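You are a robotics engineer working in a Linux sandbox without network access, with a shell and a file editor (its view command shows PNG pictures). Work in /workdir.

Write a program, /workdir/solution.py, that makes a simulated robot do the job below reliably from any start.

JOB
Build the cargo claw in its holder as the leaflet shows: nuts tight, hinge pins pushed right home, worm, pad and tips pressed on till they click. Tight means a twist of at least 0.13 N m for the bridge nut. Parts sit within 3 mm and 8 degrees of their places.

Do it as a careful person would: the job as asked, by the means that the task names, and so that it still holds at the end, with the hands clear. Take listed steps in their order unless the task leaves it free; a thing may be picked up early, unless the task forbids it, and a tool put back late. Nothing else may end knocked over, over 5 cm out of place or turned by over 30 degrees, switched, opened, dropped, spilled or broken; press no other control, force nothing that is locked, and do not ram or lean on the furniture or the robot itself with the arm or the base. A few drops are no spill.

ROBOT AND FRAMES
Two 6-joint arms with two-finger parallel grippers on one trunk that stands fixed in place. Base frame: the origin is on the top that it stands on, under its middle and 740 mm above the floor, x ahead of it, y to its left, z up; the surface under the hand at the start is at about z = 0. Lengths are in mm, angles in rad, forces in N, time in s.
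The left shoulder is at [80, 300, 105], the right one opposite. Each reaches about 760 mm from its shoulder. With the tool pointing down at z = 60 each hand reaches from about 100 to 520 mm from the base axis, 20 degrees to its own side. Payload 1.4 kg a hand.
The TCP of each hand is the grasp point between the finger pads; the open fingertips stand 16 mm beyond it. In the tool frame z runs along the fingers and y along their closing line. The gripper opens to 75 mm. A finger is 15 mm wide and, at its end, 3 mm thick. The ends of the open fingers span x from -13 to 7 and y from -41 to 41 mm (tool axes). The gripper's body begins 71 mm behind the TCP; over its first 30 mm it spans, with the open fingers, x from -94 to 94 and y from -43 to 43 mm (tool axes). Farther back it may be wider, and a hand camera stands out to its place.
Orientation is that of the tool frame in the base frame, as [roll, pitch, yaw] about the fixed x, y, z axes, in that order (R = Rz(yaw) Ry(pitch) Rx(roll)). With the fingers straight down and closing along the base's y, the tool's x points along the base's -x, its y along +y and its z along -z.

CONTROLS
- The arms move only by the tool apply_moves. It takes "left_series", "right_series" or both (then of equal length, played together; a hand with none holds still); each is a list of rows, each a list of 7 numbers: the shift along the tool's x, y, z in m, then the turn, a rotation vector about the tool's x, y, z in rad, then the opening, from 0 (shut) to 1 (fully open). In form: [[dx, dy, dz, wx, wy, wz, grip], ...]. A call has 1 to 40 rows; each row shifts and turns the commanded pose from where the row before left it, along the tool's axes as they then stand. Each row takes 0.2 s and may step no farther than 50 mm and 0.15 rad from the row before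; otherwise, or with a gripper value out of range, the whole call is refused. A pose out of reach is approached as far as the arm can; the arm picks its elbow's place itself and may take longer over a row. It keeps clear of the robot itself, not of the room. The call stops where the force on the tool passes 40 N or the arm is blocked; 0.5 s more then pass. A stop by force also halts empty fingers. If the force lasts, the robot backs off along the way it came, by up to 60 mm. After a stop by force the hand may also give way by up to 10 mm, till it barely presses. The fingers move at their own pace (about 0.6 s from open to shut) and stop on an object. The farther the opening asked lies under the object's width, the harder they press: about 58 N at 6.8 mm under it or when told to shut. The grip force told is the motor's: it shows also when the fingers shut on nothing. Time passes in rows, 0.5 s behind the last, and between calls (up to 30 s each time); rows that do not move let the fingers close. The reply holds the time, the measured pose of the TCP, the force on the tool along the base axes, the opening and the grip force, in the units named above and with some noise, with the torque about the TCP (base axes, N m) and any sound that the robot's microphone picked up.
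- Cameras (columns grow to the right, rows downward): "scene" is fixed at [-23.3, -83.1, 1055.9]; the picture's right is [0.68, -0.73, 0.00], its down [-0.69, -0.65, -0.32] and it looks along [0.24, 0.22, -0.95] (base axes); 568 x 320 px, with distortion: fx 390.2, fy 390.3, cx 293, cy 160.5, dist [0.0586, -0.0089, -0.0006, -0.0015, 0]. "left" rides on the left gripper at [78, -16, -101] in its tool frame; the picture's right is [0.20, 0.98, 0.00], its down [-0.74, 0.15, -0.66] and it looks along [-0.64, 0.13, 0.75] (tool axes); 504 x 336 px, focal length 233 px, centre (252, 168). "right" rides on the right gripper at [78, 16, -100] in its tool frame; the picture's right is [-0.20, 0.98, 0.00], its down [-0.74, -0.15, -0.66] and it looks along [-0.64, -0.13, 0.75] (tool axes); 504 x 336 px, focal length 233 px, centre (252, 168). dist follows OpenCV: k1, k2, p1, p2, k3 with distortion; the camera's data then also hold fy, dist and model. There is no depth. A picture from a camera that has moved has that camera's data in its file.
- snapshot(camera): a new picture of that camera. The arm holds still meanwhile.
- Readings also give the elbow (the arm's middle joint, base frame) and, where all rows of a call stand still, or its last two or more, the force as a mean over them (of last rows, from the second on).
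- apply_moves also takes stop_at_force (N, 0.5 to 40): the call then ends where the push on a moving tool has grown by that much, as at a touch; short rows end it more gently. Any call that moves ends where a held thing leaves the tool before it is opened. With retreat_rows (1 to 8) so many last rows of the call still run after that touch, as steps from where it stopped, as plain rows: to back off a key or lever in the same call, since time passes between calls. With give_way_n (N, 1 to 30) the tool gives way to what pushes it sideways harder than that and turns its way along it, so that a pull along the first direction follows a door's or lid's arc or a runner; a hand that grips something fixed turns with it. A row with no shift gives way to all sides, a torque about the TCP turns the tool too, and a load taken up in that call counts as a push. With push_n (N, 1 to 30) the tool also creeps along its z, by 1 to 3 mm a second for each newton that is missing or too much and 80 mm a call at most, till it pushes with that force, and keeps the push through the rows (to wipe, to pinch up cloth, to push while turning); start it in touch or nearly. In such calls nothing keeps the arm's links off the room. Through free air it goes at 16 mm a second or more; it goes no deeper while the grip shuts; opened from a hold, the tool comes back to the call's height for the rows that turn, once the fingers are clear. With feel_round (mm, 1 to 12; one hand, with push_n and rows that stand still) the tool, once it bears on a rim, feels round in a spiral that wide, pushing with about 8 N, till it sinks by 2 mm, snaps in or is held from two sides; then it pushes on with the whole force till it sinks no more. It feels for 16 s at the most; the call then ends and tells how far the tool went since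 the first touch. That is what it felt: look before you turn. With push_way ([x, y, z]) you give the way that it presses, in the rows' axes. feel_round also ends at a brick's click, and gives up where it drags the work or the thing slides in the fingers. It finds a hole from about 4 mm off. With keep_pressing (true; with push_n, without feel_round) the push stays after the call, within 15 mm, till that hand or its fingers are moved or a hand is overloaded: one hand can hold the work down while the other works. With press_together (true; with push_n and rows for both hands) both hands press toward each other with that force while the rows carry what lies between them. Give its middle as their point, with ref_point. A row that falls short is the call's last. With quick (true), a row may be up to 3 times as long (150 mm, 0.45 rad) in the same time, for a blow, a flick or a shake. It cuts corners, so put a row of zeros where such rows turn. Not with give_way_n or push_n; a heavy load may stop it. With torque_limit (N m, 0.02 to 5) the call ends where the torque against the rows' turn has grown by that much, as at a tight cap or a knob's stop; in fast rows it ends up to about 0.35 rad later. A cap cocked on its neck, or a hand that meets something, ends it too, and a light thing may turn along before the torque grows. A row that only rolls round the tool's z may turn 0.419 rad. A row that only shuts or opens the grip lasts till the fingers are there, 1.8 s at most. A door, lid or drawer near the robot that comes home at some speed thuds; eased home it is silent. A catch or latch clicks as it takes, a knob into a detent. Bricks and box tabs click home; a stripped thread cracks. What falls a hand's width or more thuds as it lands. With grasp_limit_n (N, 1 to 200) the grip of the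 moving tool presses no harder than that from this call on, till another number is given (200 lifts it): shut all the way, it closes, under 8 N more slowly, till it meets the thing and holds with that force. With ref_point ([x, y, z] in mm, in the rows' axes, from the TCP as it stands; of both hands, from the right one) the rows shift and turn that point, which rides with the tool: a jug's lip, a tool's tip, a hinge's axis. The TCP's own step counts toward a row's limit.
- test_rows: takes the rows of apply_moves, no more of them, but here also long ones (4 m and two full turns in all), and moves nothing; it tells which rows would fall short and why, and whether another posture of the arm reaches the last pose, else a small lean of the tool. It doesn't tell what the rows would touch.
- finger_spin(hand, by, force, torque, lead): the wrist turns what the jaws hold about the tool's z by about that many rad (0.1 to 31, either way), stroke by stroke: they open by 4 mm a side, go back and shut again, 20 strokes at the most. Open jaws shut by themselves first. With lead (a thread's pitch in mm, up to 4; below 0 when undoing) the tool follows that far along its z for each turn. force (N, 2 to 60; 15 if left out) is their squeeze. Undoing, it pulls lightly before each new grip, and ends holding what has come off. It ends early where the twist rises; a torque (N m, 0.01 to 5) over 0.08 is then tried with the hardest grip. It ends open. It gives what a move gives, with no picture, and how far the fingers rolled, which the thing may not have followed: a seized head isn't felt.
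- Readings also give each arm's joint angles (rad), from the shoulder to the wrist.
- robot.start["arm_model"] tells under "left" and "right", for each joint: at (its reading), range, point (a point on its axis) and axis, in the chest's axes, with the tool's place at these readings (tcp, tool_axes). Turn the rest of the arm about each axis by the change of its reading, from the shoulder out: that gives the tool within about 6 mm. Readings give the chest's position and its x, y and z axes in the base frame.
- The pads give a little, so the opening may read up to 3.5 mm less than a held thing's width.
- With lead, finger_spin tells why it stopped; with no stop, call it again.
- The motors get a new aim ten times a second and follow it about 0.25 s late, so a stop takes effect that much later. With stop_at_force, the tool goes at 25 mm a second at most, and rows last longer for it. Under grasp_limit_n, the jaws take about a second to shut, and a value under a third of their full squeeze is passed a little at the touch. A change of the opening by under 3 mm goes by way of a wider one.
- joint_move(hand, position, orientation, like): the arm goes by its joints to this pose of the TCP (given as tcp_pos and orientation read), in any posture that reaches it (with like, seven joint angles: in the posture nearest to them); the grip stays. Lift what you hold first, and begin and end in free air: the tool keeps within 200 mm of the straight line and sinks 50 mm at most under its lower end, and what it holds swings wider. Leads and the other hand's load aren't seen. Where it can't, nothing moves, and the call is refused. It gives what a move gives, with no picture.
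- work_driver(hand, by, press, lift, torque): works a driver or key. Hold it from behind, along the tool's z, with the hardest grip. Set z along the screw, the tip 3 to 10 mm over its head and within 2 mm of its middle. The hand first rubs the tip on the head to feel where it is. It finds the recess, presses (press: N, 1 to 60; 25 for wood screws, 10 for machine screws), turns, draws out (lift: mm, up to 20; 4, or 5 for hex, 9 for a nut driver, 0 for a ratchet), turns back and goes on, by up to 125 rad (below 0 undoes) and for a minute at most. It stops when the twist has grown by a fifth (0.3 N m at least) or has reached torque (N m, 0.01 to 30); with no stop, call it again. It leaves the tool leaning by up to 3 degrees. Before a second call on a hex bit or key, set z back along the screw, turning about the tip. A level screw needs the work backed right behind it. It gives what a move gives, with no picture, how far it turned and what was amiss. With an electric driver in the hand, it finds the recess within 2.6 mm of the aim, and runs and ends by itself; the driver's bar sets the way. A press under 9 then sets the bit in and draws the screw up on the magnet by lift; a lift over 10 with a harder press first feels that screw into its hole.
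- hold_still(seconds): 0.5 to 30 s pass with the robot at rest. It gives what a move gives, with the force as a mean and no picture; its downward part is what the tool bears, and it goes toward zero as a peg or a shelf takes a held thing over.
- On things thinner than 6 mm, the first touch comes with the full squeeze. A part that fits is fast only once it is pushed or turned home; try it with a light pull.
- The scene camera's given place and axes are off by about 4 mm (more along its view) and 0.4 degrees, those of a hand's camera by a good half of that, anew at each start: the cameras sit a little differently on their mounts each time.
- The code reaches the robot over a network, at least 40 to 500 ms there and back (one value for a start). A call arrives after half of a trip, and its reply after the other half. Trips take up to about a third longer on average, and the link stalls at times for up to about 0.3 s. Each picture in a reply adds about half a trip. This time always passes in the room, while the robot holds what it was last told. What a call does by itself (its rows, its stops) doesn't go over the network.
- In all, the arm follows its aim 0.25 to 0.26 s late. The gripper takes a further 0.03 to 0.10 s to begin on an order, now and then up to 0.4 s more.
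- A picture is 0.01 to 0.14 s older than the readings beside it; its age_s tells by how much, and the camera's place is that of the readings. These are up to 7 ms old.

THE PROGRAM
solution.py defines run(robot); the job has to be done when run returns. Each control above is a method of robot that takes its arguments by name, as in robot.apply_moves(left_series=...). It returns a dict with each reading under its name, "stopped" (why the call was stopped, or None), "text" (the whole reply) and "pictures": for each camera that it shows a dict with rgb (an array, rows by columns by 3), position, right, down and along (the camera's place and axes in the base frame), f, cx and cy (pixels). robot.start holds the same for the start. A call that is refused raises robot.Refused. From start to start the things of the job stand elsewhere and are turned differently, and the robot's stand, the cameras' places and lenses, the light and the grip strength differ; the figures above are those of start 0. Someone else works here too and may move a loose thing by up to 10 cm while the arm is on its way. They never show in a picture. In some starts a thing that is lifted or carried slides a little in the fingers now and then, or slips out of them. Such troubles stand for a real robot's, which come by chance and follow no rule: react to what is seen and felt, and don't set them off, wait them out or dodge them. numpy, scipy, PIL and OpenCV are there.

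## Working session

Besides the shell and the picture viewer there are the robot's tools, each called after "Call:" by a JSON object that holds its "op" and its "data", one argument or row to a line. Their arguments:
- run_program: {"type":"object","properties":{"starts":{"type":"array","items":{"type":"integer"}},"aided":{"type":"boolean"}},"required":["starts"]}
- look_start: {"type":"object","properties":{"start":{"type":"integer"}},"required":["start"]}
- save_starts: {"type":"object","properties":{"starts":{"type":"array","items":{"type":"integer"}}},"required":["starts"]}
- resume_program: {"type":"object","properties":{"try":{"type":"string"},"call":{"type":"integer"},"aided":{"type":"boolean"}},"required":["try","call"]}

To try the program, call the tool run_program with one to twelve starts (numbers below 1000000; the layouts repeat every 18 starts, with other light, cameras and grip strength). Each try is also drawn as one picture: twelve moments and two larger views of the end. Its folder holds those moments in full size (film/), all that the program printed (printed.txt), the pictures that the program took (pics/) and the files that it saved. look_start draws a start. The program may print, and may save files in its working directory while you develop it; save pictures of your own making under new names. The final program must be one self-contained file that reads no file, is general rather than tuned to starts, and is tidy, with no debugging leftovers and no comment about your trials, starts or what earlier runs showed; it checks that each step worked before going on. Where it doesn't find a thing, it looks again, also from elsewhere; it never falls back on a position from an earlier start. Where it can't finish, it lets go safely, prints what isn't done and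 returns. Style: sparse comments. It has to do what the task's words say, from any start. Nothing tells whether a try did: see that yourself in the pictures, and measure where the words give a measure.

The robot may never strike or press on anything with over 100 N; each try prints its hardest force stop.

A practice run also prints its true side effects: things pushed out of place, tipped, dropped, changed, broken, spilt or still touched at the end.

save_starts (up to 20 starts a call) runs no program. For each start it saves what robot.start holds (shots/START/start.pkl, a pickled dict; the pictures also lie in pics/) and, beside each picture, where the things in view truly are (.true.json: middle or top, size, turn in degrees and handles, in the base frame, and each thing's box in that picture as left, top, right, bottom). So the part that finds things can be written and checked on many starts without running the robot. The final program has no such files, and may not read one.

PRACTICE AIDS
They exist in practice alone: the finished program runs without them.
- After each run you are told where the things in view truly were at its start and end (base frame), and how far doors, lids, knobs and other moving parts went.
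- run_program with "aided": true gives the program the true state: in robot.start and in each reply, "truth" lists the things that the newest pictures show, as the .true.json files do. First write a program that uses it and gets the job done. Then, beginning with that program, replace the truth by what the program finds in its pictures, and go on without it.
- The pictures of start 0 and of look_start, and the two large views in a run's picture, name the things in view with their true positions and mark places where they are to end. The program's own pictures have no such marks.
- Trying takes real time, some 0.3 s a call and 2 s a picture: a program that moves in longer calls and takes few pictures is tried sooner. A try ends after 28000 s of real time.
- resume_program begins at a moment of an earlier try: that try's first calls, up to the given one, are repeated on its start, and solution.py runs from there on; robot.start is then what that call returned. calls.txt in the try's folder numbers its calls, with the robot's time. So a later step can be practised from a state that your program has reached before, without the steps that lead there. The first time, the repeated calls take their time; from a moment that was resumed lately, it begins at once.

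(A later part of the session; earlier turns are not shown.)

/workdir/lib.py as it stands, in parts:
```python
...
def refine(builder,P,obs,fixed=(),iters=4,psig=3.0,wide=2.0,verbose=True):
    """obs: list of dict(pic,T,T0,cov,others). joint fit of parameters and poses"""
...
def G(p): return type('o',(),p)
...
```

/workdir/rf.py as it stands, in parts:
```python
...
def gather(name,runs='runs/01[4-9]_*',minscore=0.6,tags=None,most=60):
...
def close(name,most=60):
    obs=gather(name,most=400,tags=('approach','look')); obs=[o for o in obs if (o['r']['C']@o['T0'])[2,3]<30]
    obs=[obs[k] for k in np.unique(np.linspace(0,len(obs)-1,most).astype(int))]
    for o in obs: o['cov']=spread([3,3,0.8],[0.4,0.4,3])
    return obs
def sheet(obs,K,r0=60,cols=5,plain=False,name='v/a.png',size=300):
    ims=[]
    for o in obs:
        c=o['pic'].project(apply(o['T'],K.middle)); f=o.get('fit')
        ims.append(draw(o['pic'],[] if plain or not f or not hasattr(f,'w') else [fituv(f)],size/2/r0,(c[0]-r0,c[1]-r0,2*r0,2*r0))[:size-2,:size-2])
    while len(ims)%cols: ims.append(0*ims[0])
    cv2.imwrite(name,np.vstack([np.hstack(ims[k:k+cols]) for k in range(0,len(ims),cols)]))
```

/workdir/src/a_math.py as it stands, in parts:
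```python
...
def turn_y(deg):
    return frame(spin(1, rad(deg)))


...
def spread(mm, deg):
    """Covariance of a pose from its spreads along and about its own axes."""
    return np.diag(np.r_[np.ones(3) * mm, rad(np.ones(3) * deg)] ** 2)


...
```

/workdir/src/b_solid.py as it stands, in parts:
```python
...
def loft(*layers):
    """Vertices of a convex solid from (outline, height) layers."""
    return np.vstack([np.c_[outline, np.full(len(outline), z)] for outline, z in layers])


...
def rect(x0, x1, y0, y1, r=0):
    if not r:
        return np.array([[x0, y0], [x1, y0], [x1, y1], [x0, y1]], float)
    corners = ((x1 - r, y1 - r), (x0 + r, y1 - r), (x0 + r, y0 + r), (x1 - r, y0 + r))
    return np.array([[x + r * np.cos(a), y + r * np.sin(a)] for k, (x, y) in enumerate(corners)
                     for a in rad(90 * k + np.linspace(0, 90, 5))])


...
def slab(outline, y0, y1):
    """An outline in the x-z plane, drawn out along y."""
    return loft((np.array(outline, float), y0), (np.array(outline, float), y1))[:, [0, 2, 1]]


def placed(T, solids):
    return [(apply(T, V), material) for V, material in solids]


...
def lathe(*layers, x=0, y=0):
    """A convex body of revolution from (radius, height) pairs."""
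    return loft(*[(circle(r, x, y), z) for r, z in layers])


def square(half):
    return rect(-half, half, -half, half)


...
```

View /workdir/v/a.png

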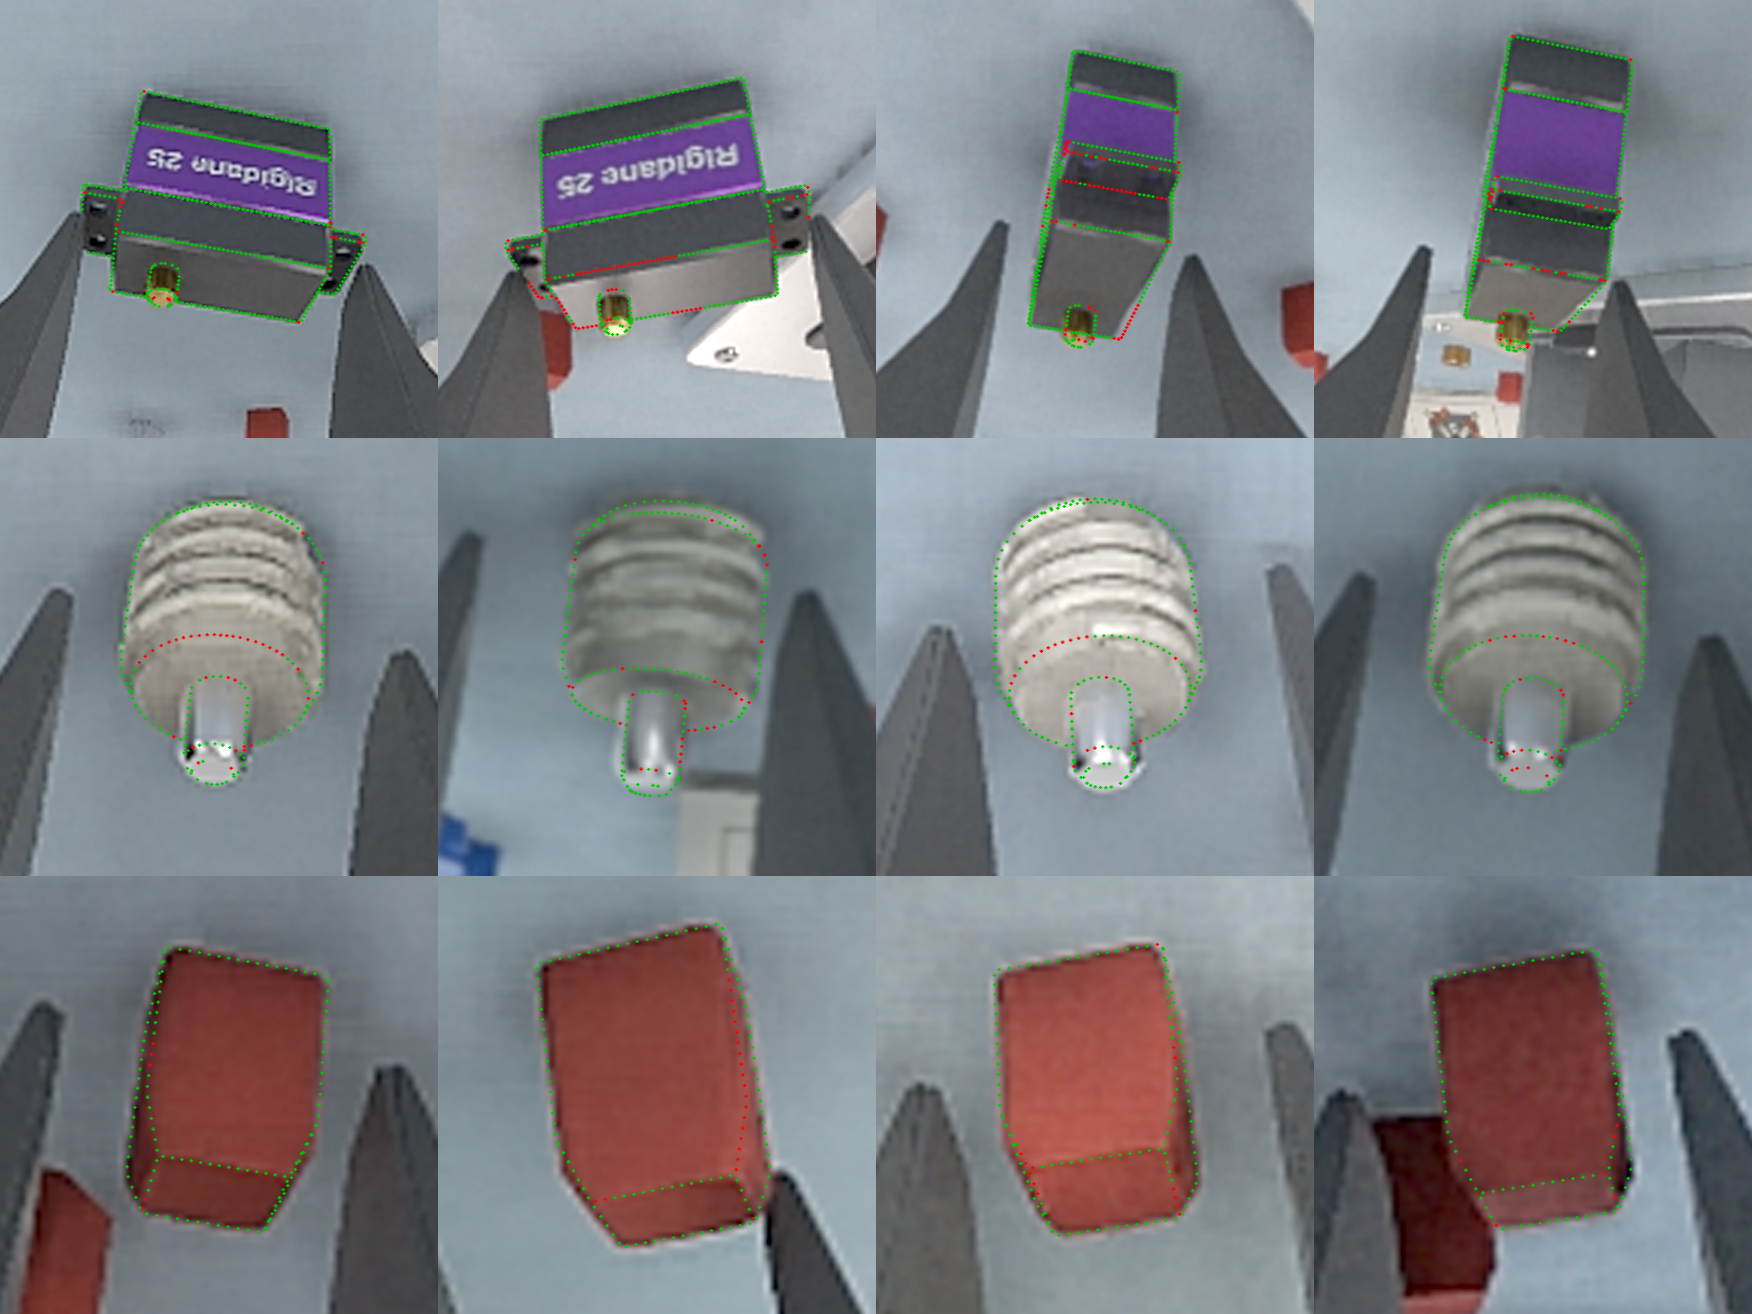

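```bash
cd /workdir && cat > t2.py <<'E'
from rf import *
def rbox(h,z0,z1,e):
    L=[]
    for a in rad(np.linspace(0,90,4)):
        k=e*(1-np.sin(a)); L+= [(rect(-h+k,h-k,-h+k,h-k,max(e-k,0.02)),z0+e*(1-np.cos(a))),(rect(-h+k,h-k,-h+k,h-k,max(e-k,0.02)),z1-e*(1-np.cos(a)))]
    return loft(*L)
M={}
M['servo']=(lambda p:[(box(-p.w,p.w,10.1-p.l,10.1+p.l,z0,z1),m) for z0,z1,m in((p.z0,p.z1,'black'),(p.z1,p.z2,'purple'),(p.z2,p.z3,'black'))]+[(box(-p.fw,p.fw,y0,y1,p.f0,p.f1),'black') for y0,y1 in((10.1-p.fl,10.1-p.l),(10.1+p.l,10.1+p.fl))]+[(lathe((p.r,p.z3),(p.r,p.t-1),(p.r-1,p.t),y=p.y),'brass')],
  dict(w=10,l=20.3,z0=0,z1=9.1,z2=26.5,z3=37,fw=9.3,fl=27.7,f0=26.8,f1=28.8,r=2.8,t=44,y=0),('t',))
M['worm']=(lambda p:[(lathe((p.r0,0),(p.R,p.a),(p.R,p.b),(p.r1,p.h)),'cream'),(lathe((p.r,p.h),(p.r,p.c),(p.r2,p.t)),'steel')],dict(r0=10.5,R=11.7,a=2.6,b=17.8,r1=10.2,h=21.1,r=3.8,c=30.5,r2=2.6,t=32),('t',))
M['tip']=(lambda p:[(loft((square(p.a0),0),(square(p.a),p.b),(square(p.c),p.t)),'red')],dict(a0=7.5,a=7.5,b=15.1,c=5.7,t=20),())
M['bush']=(lambda p:[(rod(p.R,0,p.t),'brass'),(rod(p.r,9,p.t+0.05),'hole')],dict(R=8,t=10,r=3.8),())
M['nut']=(lambda p:[(rod(p.r0,0,p.a),'mirror'),(rod(p.R,p.a,p.t-0.1),'mirror'),(rod(p.R,p.t-0.1,p.t),'bright'),(rod(p.r,13,p.t+0.05),'hole')],dict(r0=4.5,a=4.5,R=8.5,t=14,r=2.46),())
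M['pad']=(lambda p:[(lathe((p.r0,0),(p.R,p.a),(p.r,p.t)),'black')],dict(r0=11,R=11,a=12.35,r=8.1,t=16),())
M['bridge']=(lambda p:[(rod(p.R,0,p.h),'blue'),(lathe((p.r,p.h),(p.r,p.t-1),(p.r-1,p.t)),'steel'),(box(-p.s,p.s,-p.w,p.w,0,p.h1),'blue')]+[s for x in(-p.s,p.s) for s in [(rod(p.e,0,p.h2,x),'blue'),(rod(p.o,10,p.h2+0.05,x),'hole')]],dict(R=11.6,h=11.5,r=3.4,t=18,s=26.92,w=3.5,h1=11.1,e=6.45,h2=11.3,o=2.4),())
M['pin']=(lambda p:placed(turn_y(90),[(rbox(p.h,-p.a,0,p.e),'orange'),(lathe((p.r,0),(p.r,p.b-1.2),(p.r-1,p.b)),'steel')]),dict(h=5.8,a=24.,b=23,r=2.3,e=1.5),())
for name in sys.argv[1].split(','):
    f,P,fx=M[name]; obs=close(name,50); print(name,len(obs),end=' ')
    if len(obs)<3: continue
    P=refine(lambda p:f(G(p)),P,obs,fixed=(),iters=5,psig=1.0)
    obs=[o for o in obs if o['fit'].count>6]
    e=np.array([(o['r']['C']@o['T'])[:3,3]-(o['r']['C']@o['T0'])[:3,3] for o in obs]); print('    dz',e[:,2].mean().round(2),e[:,2].std().round(2),len(obs))
E
python t2.py servo,worm,tip,bush,nut,pad,bridge,pin
```

```text
servo 50 score 0.773 w=9.72, l=20.12, z0=0.26?, z1=9.45?, z2=26.25, z3=37.35, fw=8.64, fl=27.34, f0=26.55, f1=29.11, r=2.67, t=43.96, y=0.00
    dz 0.01 0.46 50
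worm 23 score 0.722 r0=10.44, R=11.78, a=3.22?, b=17.16, r1=9.80, h=21.05, r=3.39, c=30.87, r2=3.01, t=31.11
    dz 0.02 0.63 23
tip 21 score 0.799 a0=7.33, a=7.60, b=16.43, c=6.12, t=19.99
    dz -0.03 0.36 21
bush 20 score 0.842 R=7.64, t=9.97, r=4.13
    dz 0.0 0.51 20
nut 37 score 0.848 r0=3.40?, a=3.27, R=8.53, t=12.79, r=2.49
    dz 0.15 0.3 37
pad 10 score 0.768 r0=10.89, R=11.00, a=12.49, r=8.02, t=15.68
    dz 0.0 0.25 10
bridge 29 score 0.761 R=11.49, h=11.78, r=3.56, t=18.11, s=27.18, w=3.33, h1=11.31, e=6.27, h2=11.59, o=2.58
    dz -0.05 0.39 29
pin 50 score 0.775 h=5.65, a=24.00, b=23.27, r=1.98, e=1.52
    dz 0.1 0.65 50
```

```bash
cd /workdir && sed -i "s/fixed=(),iters=5/fixed=('t','z0'),iters=5/" t2.py && python t2.py servo,worm,tip,bush,nut,pad,bridge | grep score; cat > t3.py <<'E'
from rf import *
def build(p):
    p=G(p)
    outlines = ([(p.x0, p.z1), (-9.6, p.z1), (-9.6, p.z2), (p.x1, p.z2)], [(-9.6, 0), (p.x2, 0), (p.x2, p.z3), (-9.6, p.z2)],
                [(-9.6, p.z2), (p.x2, p.z3), (p.x4, p.z4), (p.x3, p.z4)],
                [(p.x3, p.z4), (p.x4, p.z4), (p.x6, p.z6), (p.x5, p.z6), (p.x5, p.z5)])
    return [(slab(outline, -p.w, p.w), "white") for outline in outlines] + [(box(p.p0, p.p1, -p.pw, p.pw, p.z6, p.t), "white")]
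P=dict(x0=-32.6,z1=8,z2=25.5,x1=-31,x2=9.6,z3=25,x4=30.2,z4=58.9,x3=15,x6=10.7,z6=91,x5=-2,z5=86,w=6,p0=1,p1=9,pw=4,t=101)
obs=gather('finger',most=70,tags=('approach','look','release')); print(len(obs))
for o in obs: o['cov']=spread([3,3,0.8],[0.8,0.8,3]); o['step']=2.5
refine(build,P,obs,fixed=('t',),iters=4,psig=1)
sheet(obs[::9][:8],FINGER,130,4,size=440)
E
python t3.py
```

```text
servo 50 score 0.773 w=9.75, l=20.19, z1=9.25, z2=26.13, z3=37.25, fw=8.66, fl=27.43, f0=26.43, f1=28.99, r=2.66, y=-0.01
worm 23 score 0.72 r0=9.59, R=11.71, a=4.22, b=17.83, r1=9.74, h=21.86, r=3.37, c=31.66, r2=2.94
tip 21 score 0.8 a0=7.33, a=7.60, b=16.42, c=6.12
bush 20 score 0.843 R=7.62, r=4.13
nut 37 score 0.844 r0=2.15?, a=4.57, R=8.43, r=2.47
pad 10 score 0.767 r0=10.81, R=11.05, a=12.72, r=8.00
bridge 29 score 0.762 R=11.48, h=11.76, r=3.57, s=27.19, w=3.33, h1=11.31, e=6.26, h2=11.58, o=2.59
70
score 0.727 x0=-32.67, z1=7.97?, z2=24.73, x1=-30.48, x2=8.38?, z3=26.10?, x4=29.39, z4=58.10, x3=15.86, x6=11.47, z6=91.29, x5=-2.15, z5=85.23, w=6.13, p0=0.69, p1=9.04, pw=4.08
```

View /workdir/v/a.png

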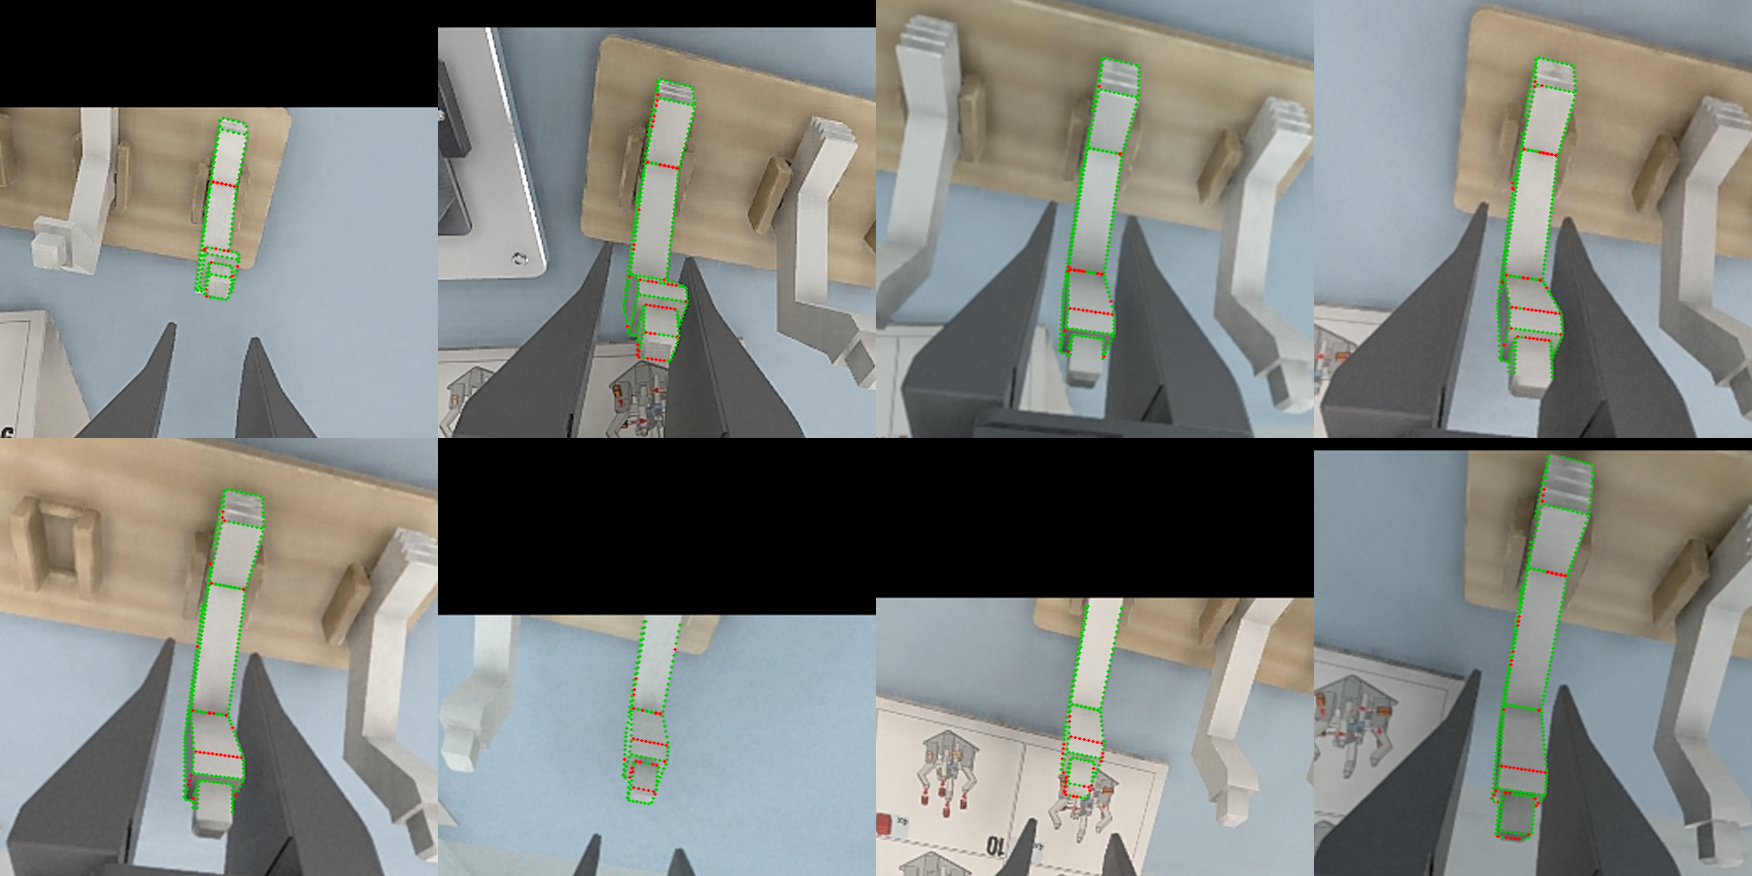

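```bash
cd /workdir && ./lg 017_start13 "^MOVE 498" 62 "nudge|advance|align "
```

```text
MOVE 498 tip right 4.1 436 -174 10 -> 285 -5 142 lean 30 0 0 11 0 0 25.9 
 #79 tip:0.7/0.7 
 #80 tip:0.7/6.7! 
SETBACK 505 the tip was lost from sight
 costs 4.3 4.1 4.1 3.9 4.4 4.0 4.1 3.8 
MOVE 509 tip right 4.1 519 -236 10 -> 285 69 143 lean 35 0 0 11 0 0 26.0 
 crept -0.5 -0.8 0.8 -0.7 0.8 -1.7 
SETBACK 518 the tip is not where it was
 costs 4.3 4.1 4.2 4.0 4.1 3.8 4.0 3.8 
MOVE 518 tip right 4.0 586 -291 10 -> 285 69 143 lean 35 0 0 11 0 0 26.0 
 #82 tip:0.7/0.5 
 #83 tip:0.7/2.3 
 closing 14.0 7.3 4.2 -0.3 1.3 0.0 
 closed 0.0 41.7 0.2 -0.1 0.5 
SETBACK 536 the jaws missed the tip
 costs 4.3 4.1 4.2 4.0 4.1 3.8 4.3 3.8 
MOVE 539 tip right 4.1 316 -109 10 -> 285 69 143 lean 35 0 0 11 0 0 26.0 
 crept -0.9 -0.9 0.8 0.7 1.7 -1.2 
 #84 tip:0.7/1.0 
 crept -1.0 -0.7 0.7 -1.1 1.3 -1.8 
 #85 tip:0.8/5.5 
 closing -1.4 9.1 1.3 -0.7 -0.6 -0.1 
 closed 13.9 56.7 0 -0.3 0.4 
 crept -0.7 -1.0 0.9 0.8 1.5 -0.9 
 #86 tip:0.8/1.1 4.6 -0.0 10.4 
 carry 2.0 1.0 0.2 1.0 1.2 0.2 0.2 25 10.0 0 0 25.9 
 #87 tip:0.8/0.8 holder:0.7/2.9 finger:0.7/4.7! 4.6 -0.1 10.5 
 #88 tip:0.8/0.7 holder:0.7/3.1 finger:0.7/2.4 4.6 -0.1 10.4 
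 crept -0.8 -0.4 1.0 -0.7 1.0 -1.6 
 #89 tip:0.8/0.7 holder:0.7/2.6 finger:0.7/3.7! 4.6 -0.1 10.4 
 aligned 585 0 -7.6 -1.8 12.0 
 pressed True -12.7 -3.4 6.9 -1.1 -0.5 2.5 0
 pressed False -17.2 -9.3 9.8 -0.2 2.7 3.9 0
 pressed False -17.9 -8.5 9.4 -1.1 -0.4 8.2 0
 crept -0.6 -0.5 1.0 0.7 1.0 -1.4 
 #90 tip:0.8/0.8 holder:0.7/2.7 finger:0.6/8.0! 4.7 -0.1 10.4 
 bearing -18.9 -8.5 6.6 0.9 1.1 0.5 72.8 613.2 
 learnt -15.9 -4.9 8.8 
 crept -0.8 -0.7 0.7 -2.3 0.7 -1.8 
 #91 tip:0.8/1.3 holder:0.7/1.8 finger:0.7/3.9! 6.3 0.1 8.1 
 crept -0.6 -0.6 0.8 -0.5 2 -1.4 
 #92 tip:0.7/1.1 holder:0.7/2.2 finger:0.7/3.5 6.3 0.1 8.1 
 aligned 604 1 -7.6 -1.6 12.0 
 pressed True -12.9 -2.7 6.3 -0.4 0 0.2 0
 pressed True -22.3 -4.3 -4.2 1 1.6 0.1 0
 pressed True -34.6 16.9 -37.6 0 0.3 1 0
 #93 tip:0.8/0.7 holder:0.6/2.5 finger:0.7/2.7 6.3 0.1 8.1 
 bearing -34.9 16.1 -38.2 0.2 0.8 0.4 5379.1 8246.5 
 learnt -30.7 47.1 -15.2 
 crept -1.6 -0.2 1.2 -0.6 -2.8 -0.3 
 #94 tip:0.3/6.5! holder:0.7/2.3 finger:0.6/3.4 25.3 3.6 -20.1 
 crept -0.6 -0.7 1.0 0.4 0.0 -1.3 
 #95 tip:0.4/8.3 holder:0.7/2.8 finger:0.6/2.2 25.1 3.5 -20.4 
 aligned 622 2 -6.3 -0.7 10.9 
 pressed True -11.4 -1.0 4.9 -1.3 0.4 0.9 0
 pressed True -22.4 0.0 -4.5 1.4 1.9 0.4 0
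 pressed True -32.6 20.1 -34.2 0.2 0.8 -0.1 0
 #96 tip:0.4/7.1 holder:0.7/3.3 finger:0.7/1.6 25.0 3.3 -20.4 
 bearing -32.2 19.5 -35.2 0.2 0.6 0.3 5860.5 7693 
 learnt -29.8 38.9 -20.6 
 crept -0.5 -0.5 1.2 0.7 1.0 -0.9 
 #97 tip:0.2/5.4! holder:0.7/2.2 finger:0.6/3.1 35.6 5.3 -37.4 
```

```bash
cd /workdir && ./lg 017_start8 "^MOVE 532" 30 "nudge|advance";  ./lg 017_start0 "^MOVE 577" 50 "nudge|advance|align "
```

```text
MOVE 532 tip right 4.7 426 9 10 -> 289 171 143 lean 35 0 0 11 0 0 26.0 
 #80 tip:0.7/0.8 
 #81 tip:0.8/3.0 
 closing 1.1 0.1 0.2 0.7 -0.0 -0.0 true 426 8 10 yaw -142.0 z 0.0 20.0 
 closed 14.3 49.7 1.3 1 -0.5 
 #82 tip:0.7/1.4 7.0 -0.1 8.6 
 carry 2.1 1.1 0.7 0.3 1.4 0.2 0.3 25 10.0 0 0 26.0 
 crept 0.1 -1.2 0.9 -0.3 -0.3 -1.0 
 #83 tip:0.7/0.7 holder:0.7/3.3 finger:0.7/4.4! 7.0 -0.1 8.6 
 #84 tip:0.8/0.5 holder:0.7/3.1 finger:0.7/3.5 7.0 -0.1 8.6 
 align 2.5 -0.7 11.1 0 0 0.0 1.1 0.7 0.8 1.7 2.7 1.4 
 align 1.5 -0.0 15.8 0 0 0.3 1.0 1.3 0.2 0.5 2.4 1.6 
 align 0.2 1.3 11.3 0 0 0.6 0.9 -0.7 -0.1 -1.1 2.2 2.1 
 align 0.5 -0.6 16.0 0 0 0.7 0.3 -0.1 -0.1 0.9 -0.5 0.5 
 #85 tip:0.8/0.3 holder:0.7/2.4 finger:0.7/2.1 7.0 -0.1 8.6 
 align -0.1 -1.6 9.2 0 0 0.3 1.0 -0.3 0.4 -0.1 -0.7 0.1 
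 align -0.0 0.3 10.2 0 0 0.9 1.2 -0.5 0.1 0.3 0.3 0.1 
 aligned 571 0 -0.0 0.3 10.2 
 pressed False 1.0 -2.0 7.8 -1 -1.8 1 0
 pressed False 1.9 -1.6 7.3 0.3 0.1 7.8 0
 NOTE right heard: snap 
 pressed True 2.3 -0.3 3.3 -0.8 -1.4 11.2 1
SETBACK 578 the hand did not get through
CHECKPOINT 308 578.1 cpu 58
END 586.9 86 cpu 58 rss 201
MOVE 577 tip left 3.8 283 -28 10 -> 360 164 143 lean 25 0 0 11 0 0 25.7 
 #92 tip:0.7/1.3 
 #93 tip:0.8/1.1 
 closing -0.0 -0.4 -0.3 0.1 0.1 0.1 true 284 -24 10 yaw 68.0 z 0.0 20.0 
 closed 14.0 57.8 -0.2 0.4 0.2 
 #94 tip:0.8/1.2 4.7 0 9.3 
 carry 2.2 -0.4 -0.0 1.3 1.3 0.1 0.3 25 10.0 0 0 26.5 
 #95 tip:0.7/1.2 holder:0.7/1.6 finger:0.7/3.4 4.7 -0.0 9.2 
 #96 tip:0.7/1.0 holder:0.7/1.5 finger:0.7/1.8 4.7 -0.0 9.2 
 aligned 607 0 -0.3 -0.2 12.9 true 359 169 166 yaw 44.0 z 156.0 176.0 
 pressed False -0.7 1.4 9.8 -0.5 0.9 3.6 0
 pressed False -0.7 0.5 11.2 1 -0.4 8.8 0
 #97 tip:0.7/1.0 holder:0.7/2.7 finger:0.7/2.2 4.7 -0.1 9.3 
 bearing -0.5 1.8 9.8 0.2 1.0 0.6 4.1 191.2 true 358 171 162 yaw 45.0 z 151.0 172.0 
 learnt -0.5 1.8 9.8 
 #98 tip:0.7/0.5 holder:0.7/1.3 finger:0.7/1.4 4.7 -0.1 9.2 
 aligned 616 1 -0.0 -0.1 12.9 true 359 171 168 yaw 45.0 z 158.0 178.0 
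 pressed False 0.0 0.3 10.0 0 0.7 3.6 0
 pressed False -0.4 0.3 10.4 0.2 0.8 7.2 0
 #99 tip:0.7/0.7 holder:0.7/1.5 finger:0.7/1.2 4.7 -0.1 9.2 
 bearing -0.4 0.8 9.8 0.2 0.7 0.4 3.3 233.2 true 359 171 162 yaw 45.0 z 151.0 172.0 
 learnt -0.4 0.8 9.9 
 #100 tip:0.7/0.4 holder:0.7/1.5 finger:0.7/0.8 4.8 -0.1 9.2 
 aligned 626 2 -0.0 -0.0 13.5 true 359 171 166 yaw 45.0 z 156.0 177.0 
 pressed False 0.0 0.1 9.9 -1 0.6 4.3 0
 pressed False -0.3 -0.7 11.5 0.3 -0.8 9.7 0
 #101 tip:0.7/0.6 holder:0.7/2.8 finger:0.7/1.2 4.8 -0.1 9.2 
 bearing -0.1 0.7 9.7 0.2 0.6 0.4 3.2 236.7 true 359 171 162 yaw 45.0 z 151.0 172.0 
 learnt -0.1 0.7 9.8 
 #102 tip:0.7/0.5 holder:0.7/1.4 finger:0.7/0.9 4.8 -0.1 9.1 
 aligned 634 3 -0.4 -0.5 12.8 true 360 170 166 yaw 46.0 z 156.0 176.0 
 pressed True -0.4 0.2 5.8 -0.2 0.6 2.2 0
 pressed False 1.2 -2.3 6.3 0.7 -0.1 2.8 0
 pressed True 0.2 -0.0 4.7 0.7 0.5 6.8 0
 pressed False 0.8 -0.9 3.3 -0.8 0.4 2.3 0
 pressed False 0.5 -1.0 4.0 0.7 -0.7 8.1 0
 NOTE left heard: snap 
 pressed True -0.6 0.4 0.6 0.8 -0.7 10.7 1
 check 0.7 0.7 0.1
 #103 tip:0.7/1.8 holder:0.7/1.1 
 released 649 tip True 0.1 -0.1 0.0 0.1 -0.1 0.1 true 361 169 151 yaw 45.0 z 141.0 162.0 
CHECKPOINT 363 648.8 cpu 59
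END 648.8 104 cpu 59 rss 209
```

```bash
cd /workdir && sed -n '/^MOVE 498/,$p' runs/017_start13/log.txt | cut -c1-200 | head -50; grep -c DESYNC runs/017*/log.txt | paste -sd' '; grep -h NOTE runs/017*/log.txt | sed -E 's/[-0-9.]+/N/g' | sort | uniq -c | sort -rn | cut -c1-330
```

```text
MOVE 498 tip right 4.1 [ 436. -174.   10.] -> [285.  -5. 142.] lean 30 [ 0.  0. 11.] [ 0.   0.  25.9]
  travel right [10.0]
    #79 tip:0.74/0.7 
    #80 tip:0.79/6.7! 
SETBACK 505 the tip was lost from sight
  costs [[4.3, 4.1], [4.1, 3.9], [4.4, 4.0], [4.1, 3.8]]
MOVE 509 tip right 4.1 [ 519. -236.   10.] -> [285.  69. 143.] lean 35 [ 0.  0. 11.] [ 0.    0.   26.01]
  travel right [10.0, 10.0]
    crept [-0.57 -0.87  0.88 -0.75  0.88 -1.73]
SETBACK 518 the tip is not where it was
  costs [[4.3, 4.1], [4.2, 4.0], [4.1, 3.8], [4.0, 3.8]]
MOVE 518 tip right 4.0 [ 586. -291.   10.] -> [285.  69. 143.] lean 35 [ 0.  0. 11.] [ 0.    0.   26.01]
  travel right [10.0, 10.0]
    #82 tip:0.77/0.5 
    #83 tip:0.75/2.3 
      nudge [10.8  0.  29.1  7.2  0.   0. ] [ 1.3 -0.1 -3.4  7.5 -0.2 -1.3]
      nudge [ 9.8  0.  32.4  0.   0.   3.8] [ 0.6 -0.2 -1.7  1.6  1.2  1.3]
      nudge [ 9.7  0.  33.5  0.   0.   0. ] [ 0.3  0.4 -0.7  0.2 -0.2 -0.6]
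  closing [14.03  7.33  4.21 -0.35  1.34  0.01] []
  closed 0.0 41.7 [ 0.2 -0.1  0.5]
SETBACK 536 the jaws missed the tip
  costs [[4.3, 4.1], [4.2, 4.0], [4.1, 3.8], [4.3, 3.8]]
MOVE 539 tip right 4.1 [ 316. -109.   10.] -> [285.  69. 143.] lean 35 [ 0.  0. 11.] [ 0.    0.   26.01]
  travel right [5.0, 10.0]
    crept [-0.94 -0.97  0.88  0.73  1.72 -1.2 ]
    #84 tip:0.77/1.0 
    crept [-1.04 -0.78  0.78 -1.12  1.37 -1.84]
    #85 tip:0.82/5.5 
      nudge [23.   0.   0.   9.7  9.6 21.3] [-4.6 -3.4  3.7  5.   5.1 -0.7]
      nudge [28.5  0.   0.   4.   8.6 24.1] [ 2.  -1.3  1.1  4.4  8.7  4.8]
      nudge [27.6  0.   0.   0.   0.  19.3] [ 2.4  1.1 -2.5  1.3  0.7  2. ]
  closing [-1.4   9.15  1.35 -0.73 -0.65 -0.1 ] []
  closed 13.9 56.7 [ 0.  -0.3  0.4]
    crept [-0.7  -1.08  0.91  0.83  1.58 -0.91]
    #86 tip:0.81/1.1 [ 4.67 -0.07 10.45]
  carry 2.0 [1.08 0.26 1.09 1.2  0.21 0.2 ] 25 10.0 [ 0.    0.   25.93]
  travel right [5.0, 10.0]
    #87 tip:0.82/0.8 holder:0.76/2.9 finger:0.74/4.7! [ 4.65 -0.1  10.5 ]
    #88 tip:0.81/0.7 holder:0.72/3.1 finger:0.72/2.4 [ 4.68 -0.12 10.49]
    align [-7.44 -1.09 10.79] [0. 0.] 0.00 [0.85 1.18 1.46] [0.6 1.4 1. ]
      nudge [  0.   -4.7   0.   -3.4 -41.4  -5.4] [-12.7  -4.9   0.7  -3.7 -35.6 -23.1]
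    align [-5.65 -1.18 13.02] [0. 0.] 0.00 [ 0.04  0.45 -0.26] [0.5 2.  1.8]
      nudge [  0.    0.    0.    0.  -26.7  15.5] [-16.9  -2.4   1.5  -4.3 -27.    5.6]
    align [-7.52 -2.27 13.79] [0. 0.] 0.00 [-0.97 -0.63  0.05] [0.9 0.3 0.7]
      nudge [29.2  2.9  0.   3.1 30.1 13.5] [10.1  4.  -0.6  1.8 30.1  4.1]
    align [-9.4  -2.48 12.76] [0. 0.] 0.00 [-0.2   0.23  0.66] [ 0.1 -1.3  0.3]
      nudge [22.1  0.   0.   0.   0.   0. ] [ 4.7 -0.5 -0.3  0.4  0.6 -9.2]
    crept [-0.8  -0.4   1.05 -0.71  1.09 -1.65]
    #89 tip:0.81/0.7 holder:0.70/2.6 finger:0.76/3.7! [ 4.69 -0.14 10.48]
    align [-9.04 -2.83 12.29] [0. 0.] 0.00 [0.21 0.53 0.36] [0.2 0.8 0.7]
runs/017_start0/log.txt:0 runs/017_start10/log.txt:0 runs/017_start11/log.txt:0 runs/017_start13/log.txt:0 runs/017_start14/log.txt:0 runs/017_start2/log.txt:1 runs/017_start3/log.txt:0 runs/017_start4/log.txt:0 runs/017_start5/log.txt:0 runs/017_start7/log.txt:0 runs/017_start8/log.txt:0 runs/017_start9/log.txt:1
     82     NOTE right ['hardest press of base, trunk or arm so far: N N']
     18     NOTE right ['stopped in row N (right hand): the torque grew by the amount asked; the commanded pose is now the measured one']
     18     NOTE left ['hardest press of base, trunk or arm so far: N N']
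      5     NOTE right ['stopped in row N (right hand): the held thing left the tool; the commanded pose is now the measured one']
      5     NOTE left ['the left forearm leant on something, up to N N', 'hardest press of base, trunk or arm so far: N N']
      5     NOTE left ['heard: snap']
      4     NOTE right ['heard: snap']
      4     NOTE left ['stopped in row N (left hand): the arm was blocked; the commanded pose is now the measured one']
      3     NOTE right ["right hand out of reach, approached as far as the arm can: row N (row N: the arm would meet the robot's body; short by N mm and N rad)"]
      2     NOTE right ['heard: snap', 'hardest press of base, trunk or arm so far: N N']
      2     NOTE right ['hardest press of base, trunk or arm so far: N N', 'stopped in row N (right hand): the arm was blocked; the commanded pose is now the measured one']
      2     NOTE left ['the left forearm leant on something, up to N N']
      1     NOTE left ['stopped in row N (left hand): the held thing left the tool; the commanded pose is now the measured one']
      1     NOTE left ["left hand out of reach, approached as far as the arm can: row N (row N: the arm would meet the robot's body; short by N mm and N rad)"]
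```

```bash
cd /workdir && for s in 13 8 2 9 0 14 7; do echo == $s; grep -n -E "NOTE|DESYNC|SYNC|^MOVE|^SETBACK" runs/017_start$s/log.txt | grep -v -E "heard: snap'\]|\['hardest press of base, trunk or arm so far: [0-9.]* N'\]" | sed -E 's/(MOVE [0-9]* [a-z]* [a-z]*).*/\1/; s/; the commanded pose is now the measured one//; s/approached as far as the arm can//' | cut -c1-170 | awk -v s=$s '{print}' | head -$([ $s = 13 -o $s = 9 -o $s = 0 -o $s = 14 ] && echo 22 || echo 12) ; done
```

```text
== 13
31:MOVE 91 finger left
48:MOVE 135 finger left
95:MOVE 190 finger left
113:MOVE 234 finger right
162:MOVE 287 pin left
218:    NOTE left ['stopped in row 4 (left hand): the arm was blocked']
221:    NOTE left ['stopped in row 7 (left hand): the arm was blocked']
232:MOVE 355 pin left
250:MOVE 404 pin left
265:SETBACK 436 the pin cannot be made out in the hand
273:MOVE 452 pin left
306:MOVE 498 tip right
310:SETBACK 505 the tip was lost from sight
312:MOVE 509 tip right
315:SETBACK 518 the tip is not where it was
317:MOVE 518 tip right
326:SETBACK 536 the jaws missed the tip
328:MOVE 539 tip right
950:SETBACK 1084 the tip does not go in
== 8
42:MOVE 114 finger left
58:MOVE 159 finger left
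91:MOVE 212 finger left
123:MOVE 257 pin left
159:MOVE 316 pin left
174:MOVE 360 pin left
290:MOVE 479 tip left
321:MOVE 532 tip right
354:SETBACK 578 the hand did not get through
== 2
17:    DESYNC [ -1.78  31.42 -58.13  15.88  16.01 -11.33] [-2.   1.2 -0.2]
25:MOVE 82 bridge right
54:MOVE 117 nut right
85:MOVE 155 nut right
148:    NOTE right ['stopped in row 7 (right hand): the torque grew by the amount asked']
164:    NOTE right ['stopped in row 7 (right hand): the torque grew by the amount asked']
198:    NOTE right ['stopped in row 30 (right hand): the held thing left the tool']
205:    NOTE right ['stopped in row 16 (right hand): the torque grew by the amount asked']
240:    NOTE right ['stopped in row 7 (right hand): the torque grew by the amount asked']
284:    NOTE right ['stopped in row 29 (right hand): the held thing left the tool']
291:    NOTE right ['stopped in row 20 (right hand): the held thing left the tool']
298:    NOTE right ['stopped in row 28 (right hand): the held thing left the tool']
== 9
22:MOVE 68 servo left
32:    NOTE left ['stopped in row 17 (left hand): the held thing left the tool']
33:SETBACK 87 the arm was stopped on its way
34:SETBACK 87 the servo slipped out
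52:    DESYNC [  6.82  -2.85  75.61 -21.4  -16.9   19.31] [1.2 0.9 1.1]
232:SETBACK 620 no servo was found
== 0
42:MOVE 121 servo left
117:MOVE 200 worm left
140:MOVE 236 bush left
167:MOVE 283 bridge right
171:    NOTE right ["right hand out of reach, : row 4 (row 4: the arm would meet the robot's body; short by 5.0 mm and 0.0 rad)"]
172:SETBACK 293 the hand did not get through
174:MOVE 303 bridge left
176:    NOTE left ["left hand out of reach, : row 1 (row 1: the arm would meet the robot's body; short by 10.0 mm and 0.017 rad)"]
177:SETBACK 314 the arm was stopped on its way
179:MOVE 322 bridge right
267:MOVE 404 finger left
297:MOVE 444 pin left
312:MOVE 485 pin left
402:MOVE 577 tip left
== 14
29:MOVE 100 servo left
35:SETBACK 109 the servo was lost from sight
36:MOVE 113 servo left
103:MOVE 179 worm right
130:MOVE 213 bush right
165:MOVE 260 bridge right
208:MOVE 314 finger left
491:SETBACK 524 the hand did not get through
500:MOVE 551 finger right
552:MOVE 602 pin left
590:    NOTE left ['stopped in row 4 (left hand): the arm was blocked']
592:    NOTE left ['stopped in row 7 (left hand): the arm was blocked']
== 7
23:MOVE 84 bridge right
26:    NOTE right ["right hand out of reach, : row 1 (row 1: the arm would meet the robot's body; short by 7.0 mm and 0.035 rad)"]
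27:SETBACK 95 the hand did not get through
28:    NOTE right ["right hand out of reach, : row 1 (row 1: the arm would meet the robot's body; short by 8.0 mm and 0.017 rad)"]
29:SETBACK 97 the hand did not get through
31:MOVE 97 bridge right
46:MOVE 134 bridge right
75:MOVE 167 nut right
103:MOVE 201 nut right
192:    NOTE right ['stopped in row 4 (right hand): the torque grew by the amount asked']
208:    NOTE right ['stopped in row 6 (right hand): the torque grew by the amount asked']
219:    NOTE right ['stopped in row 18 (right hand): the held thing left the tool']
```

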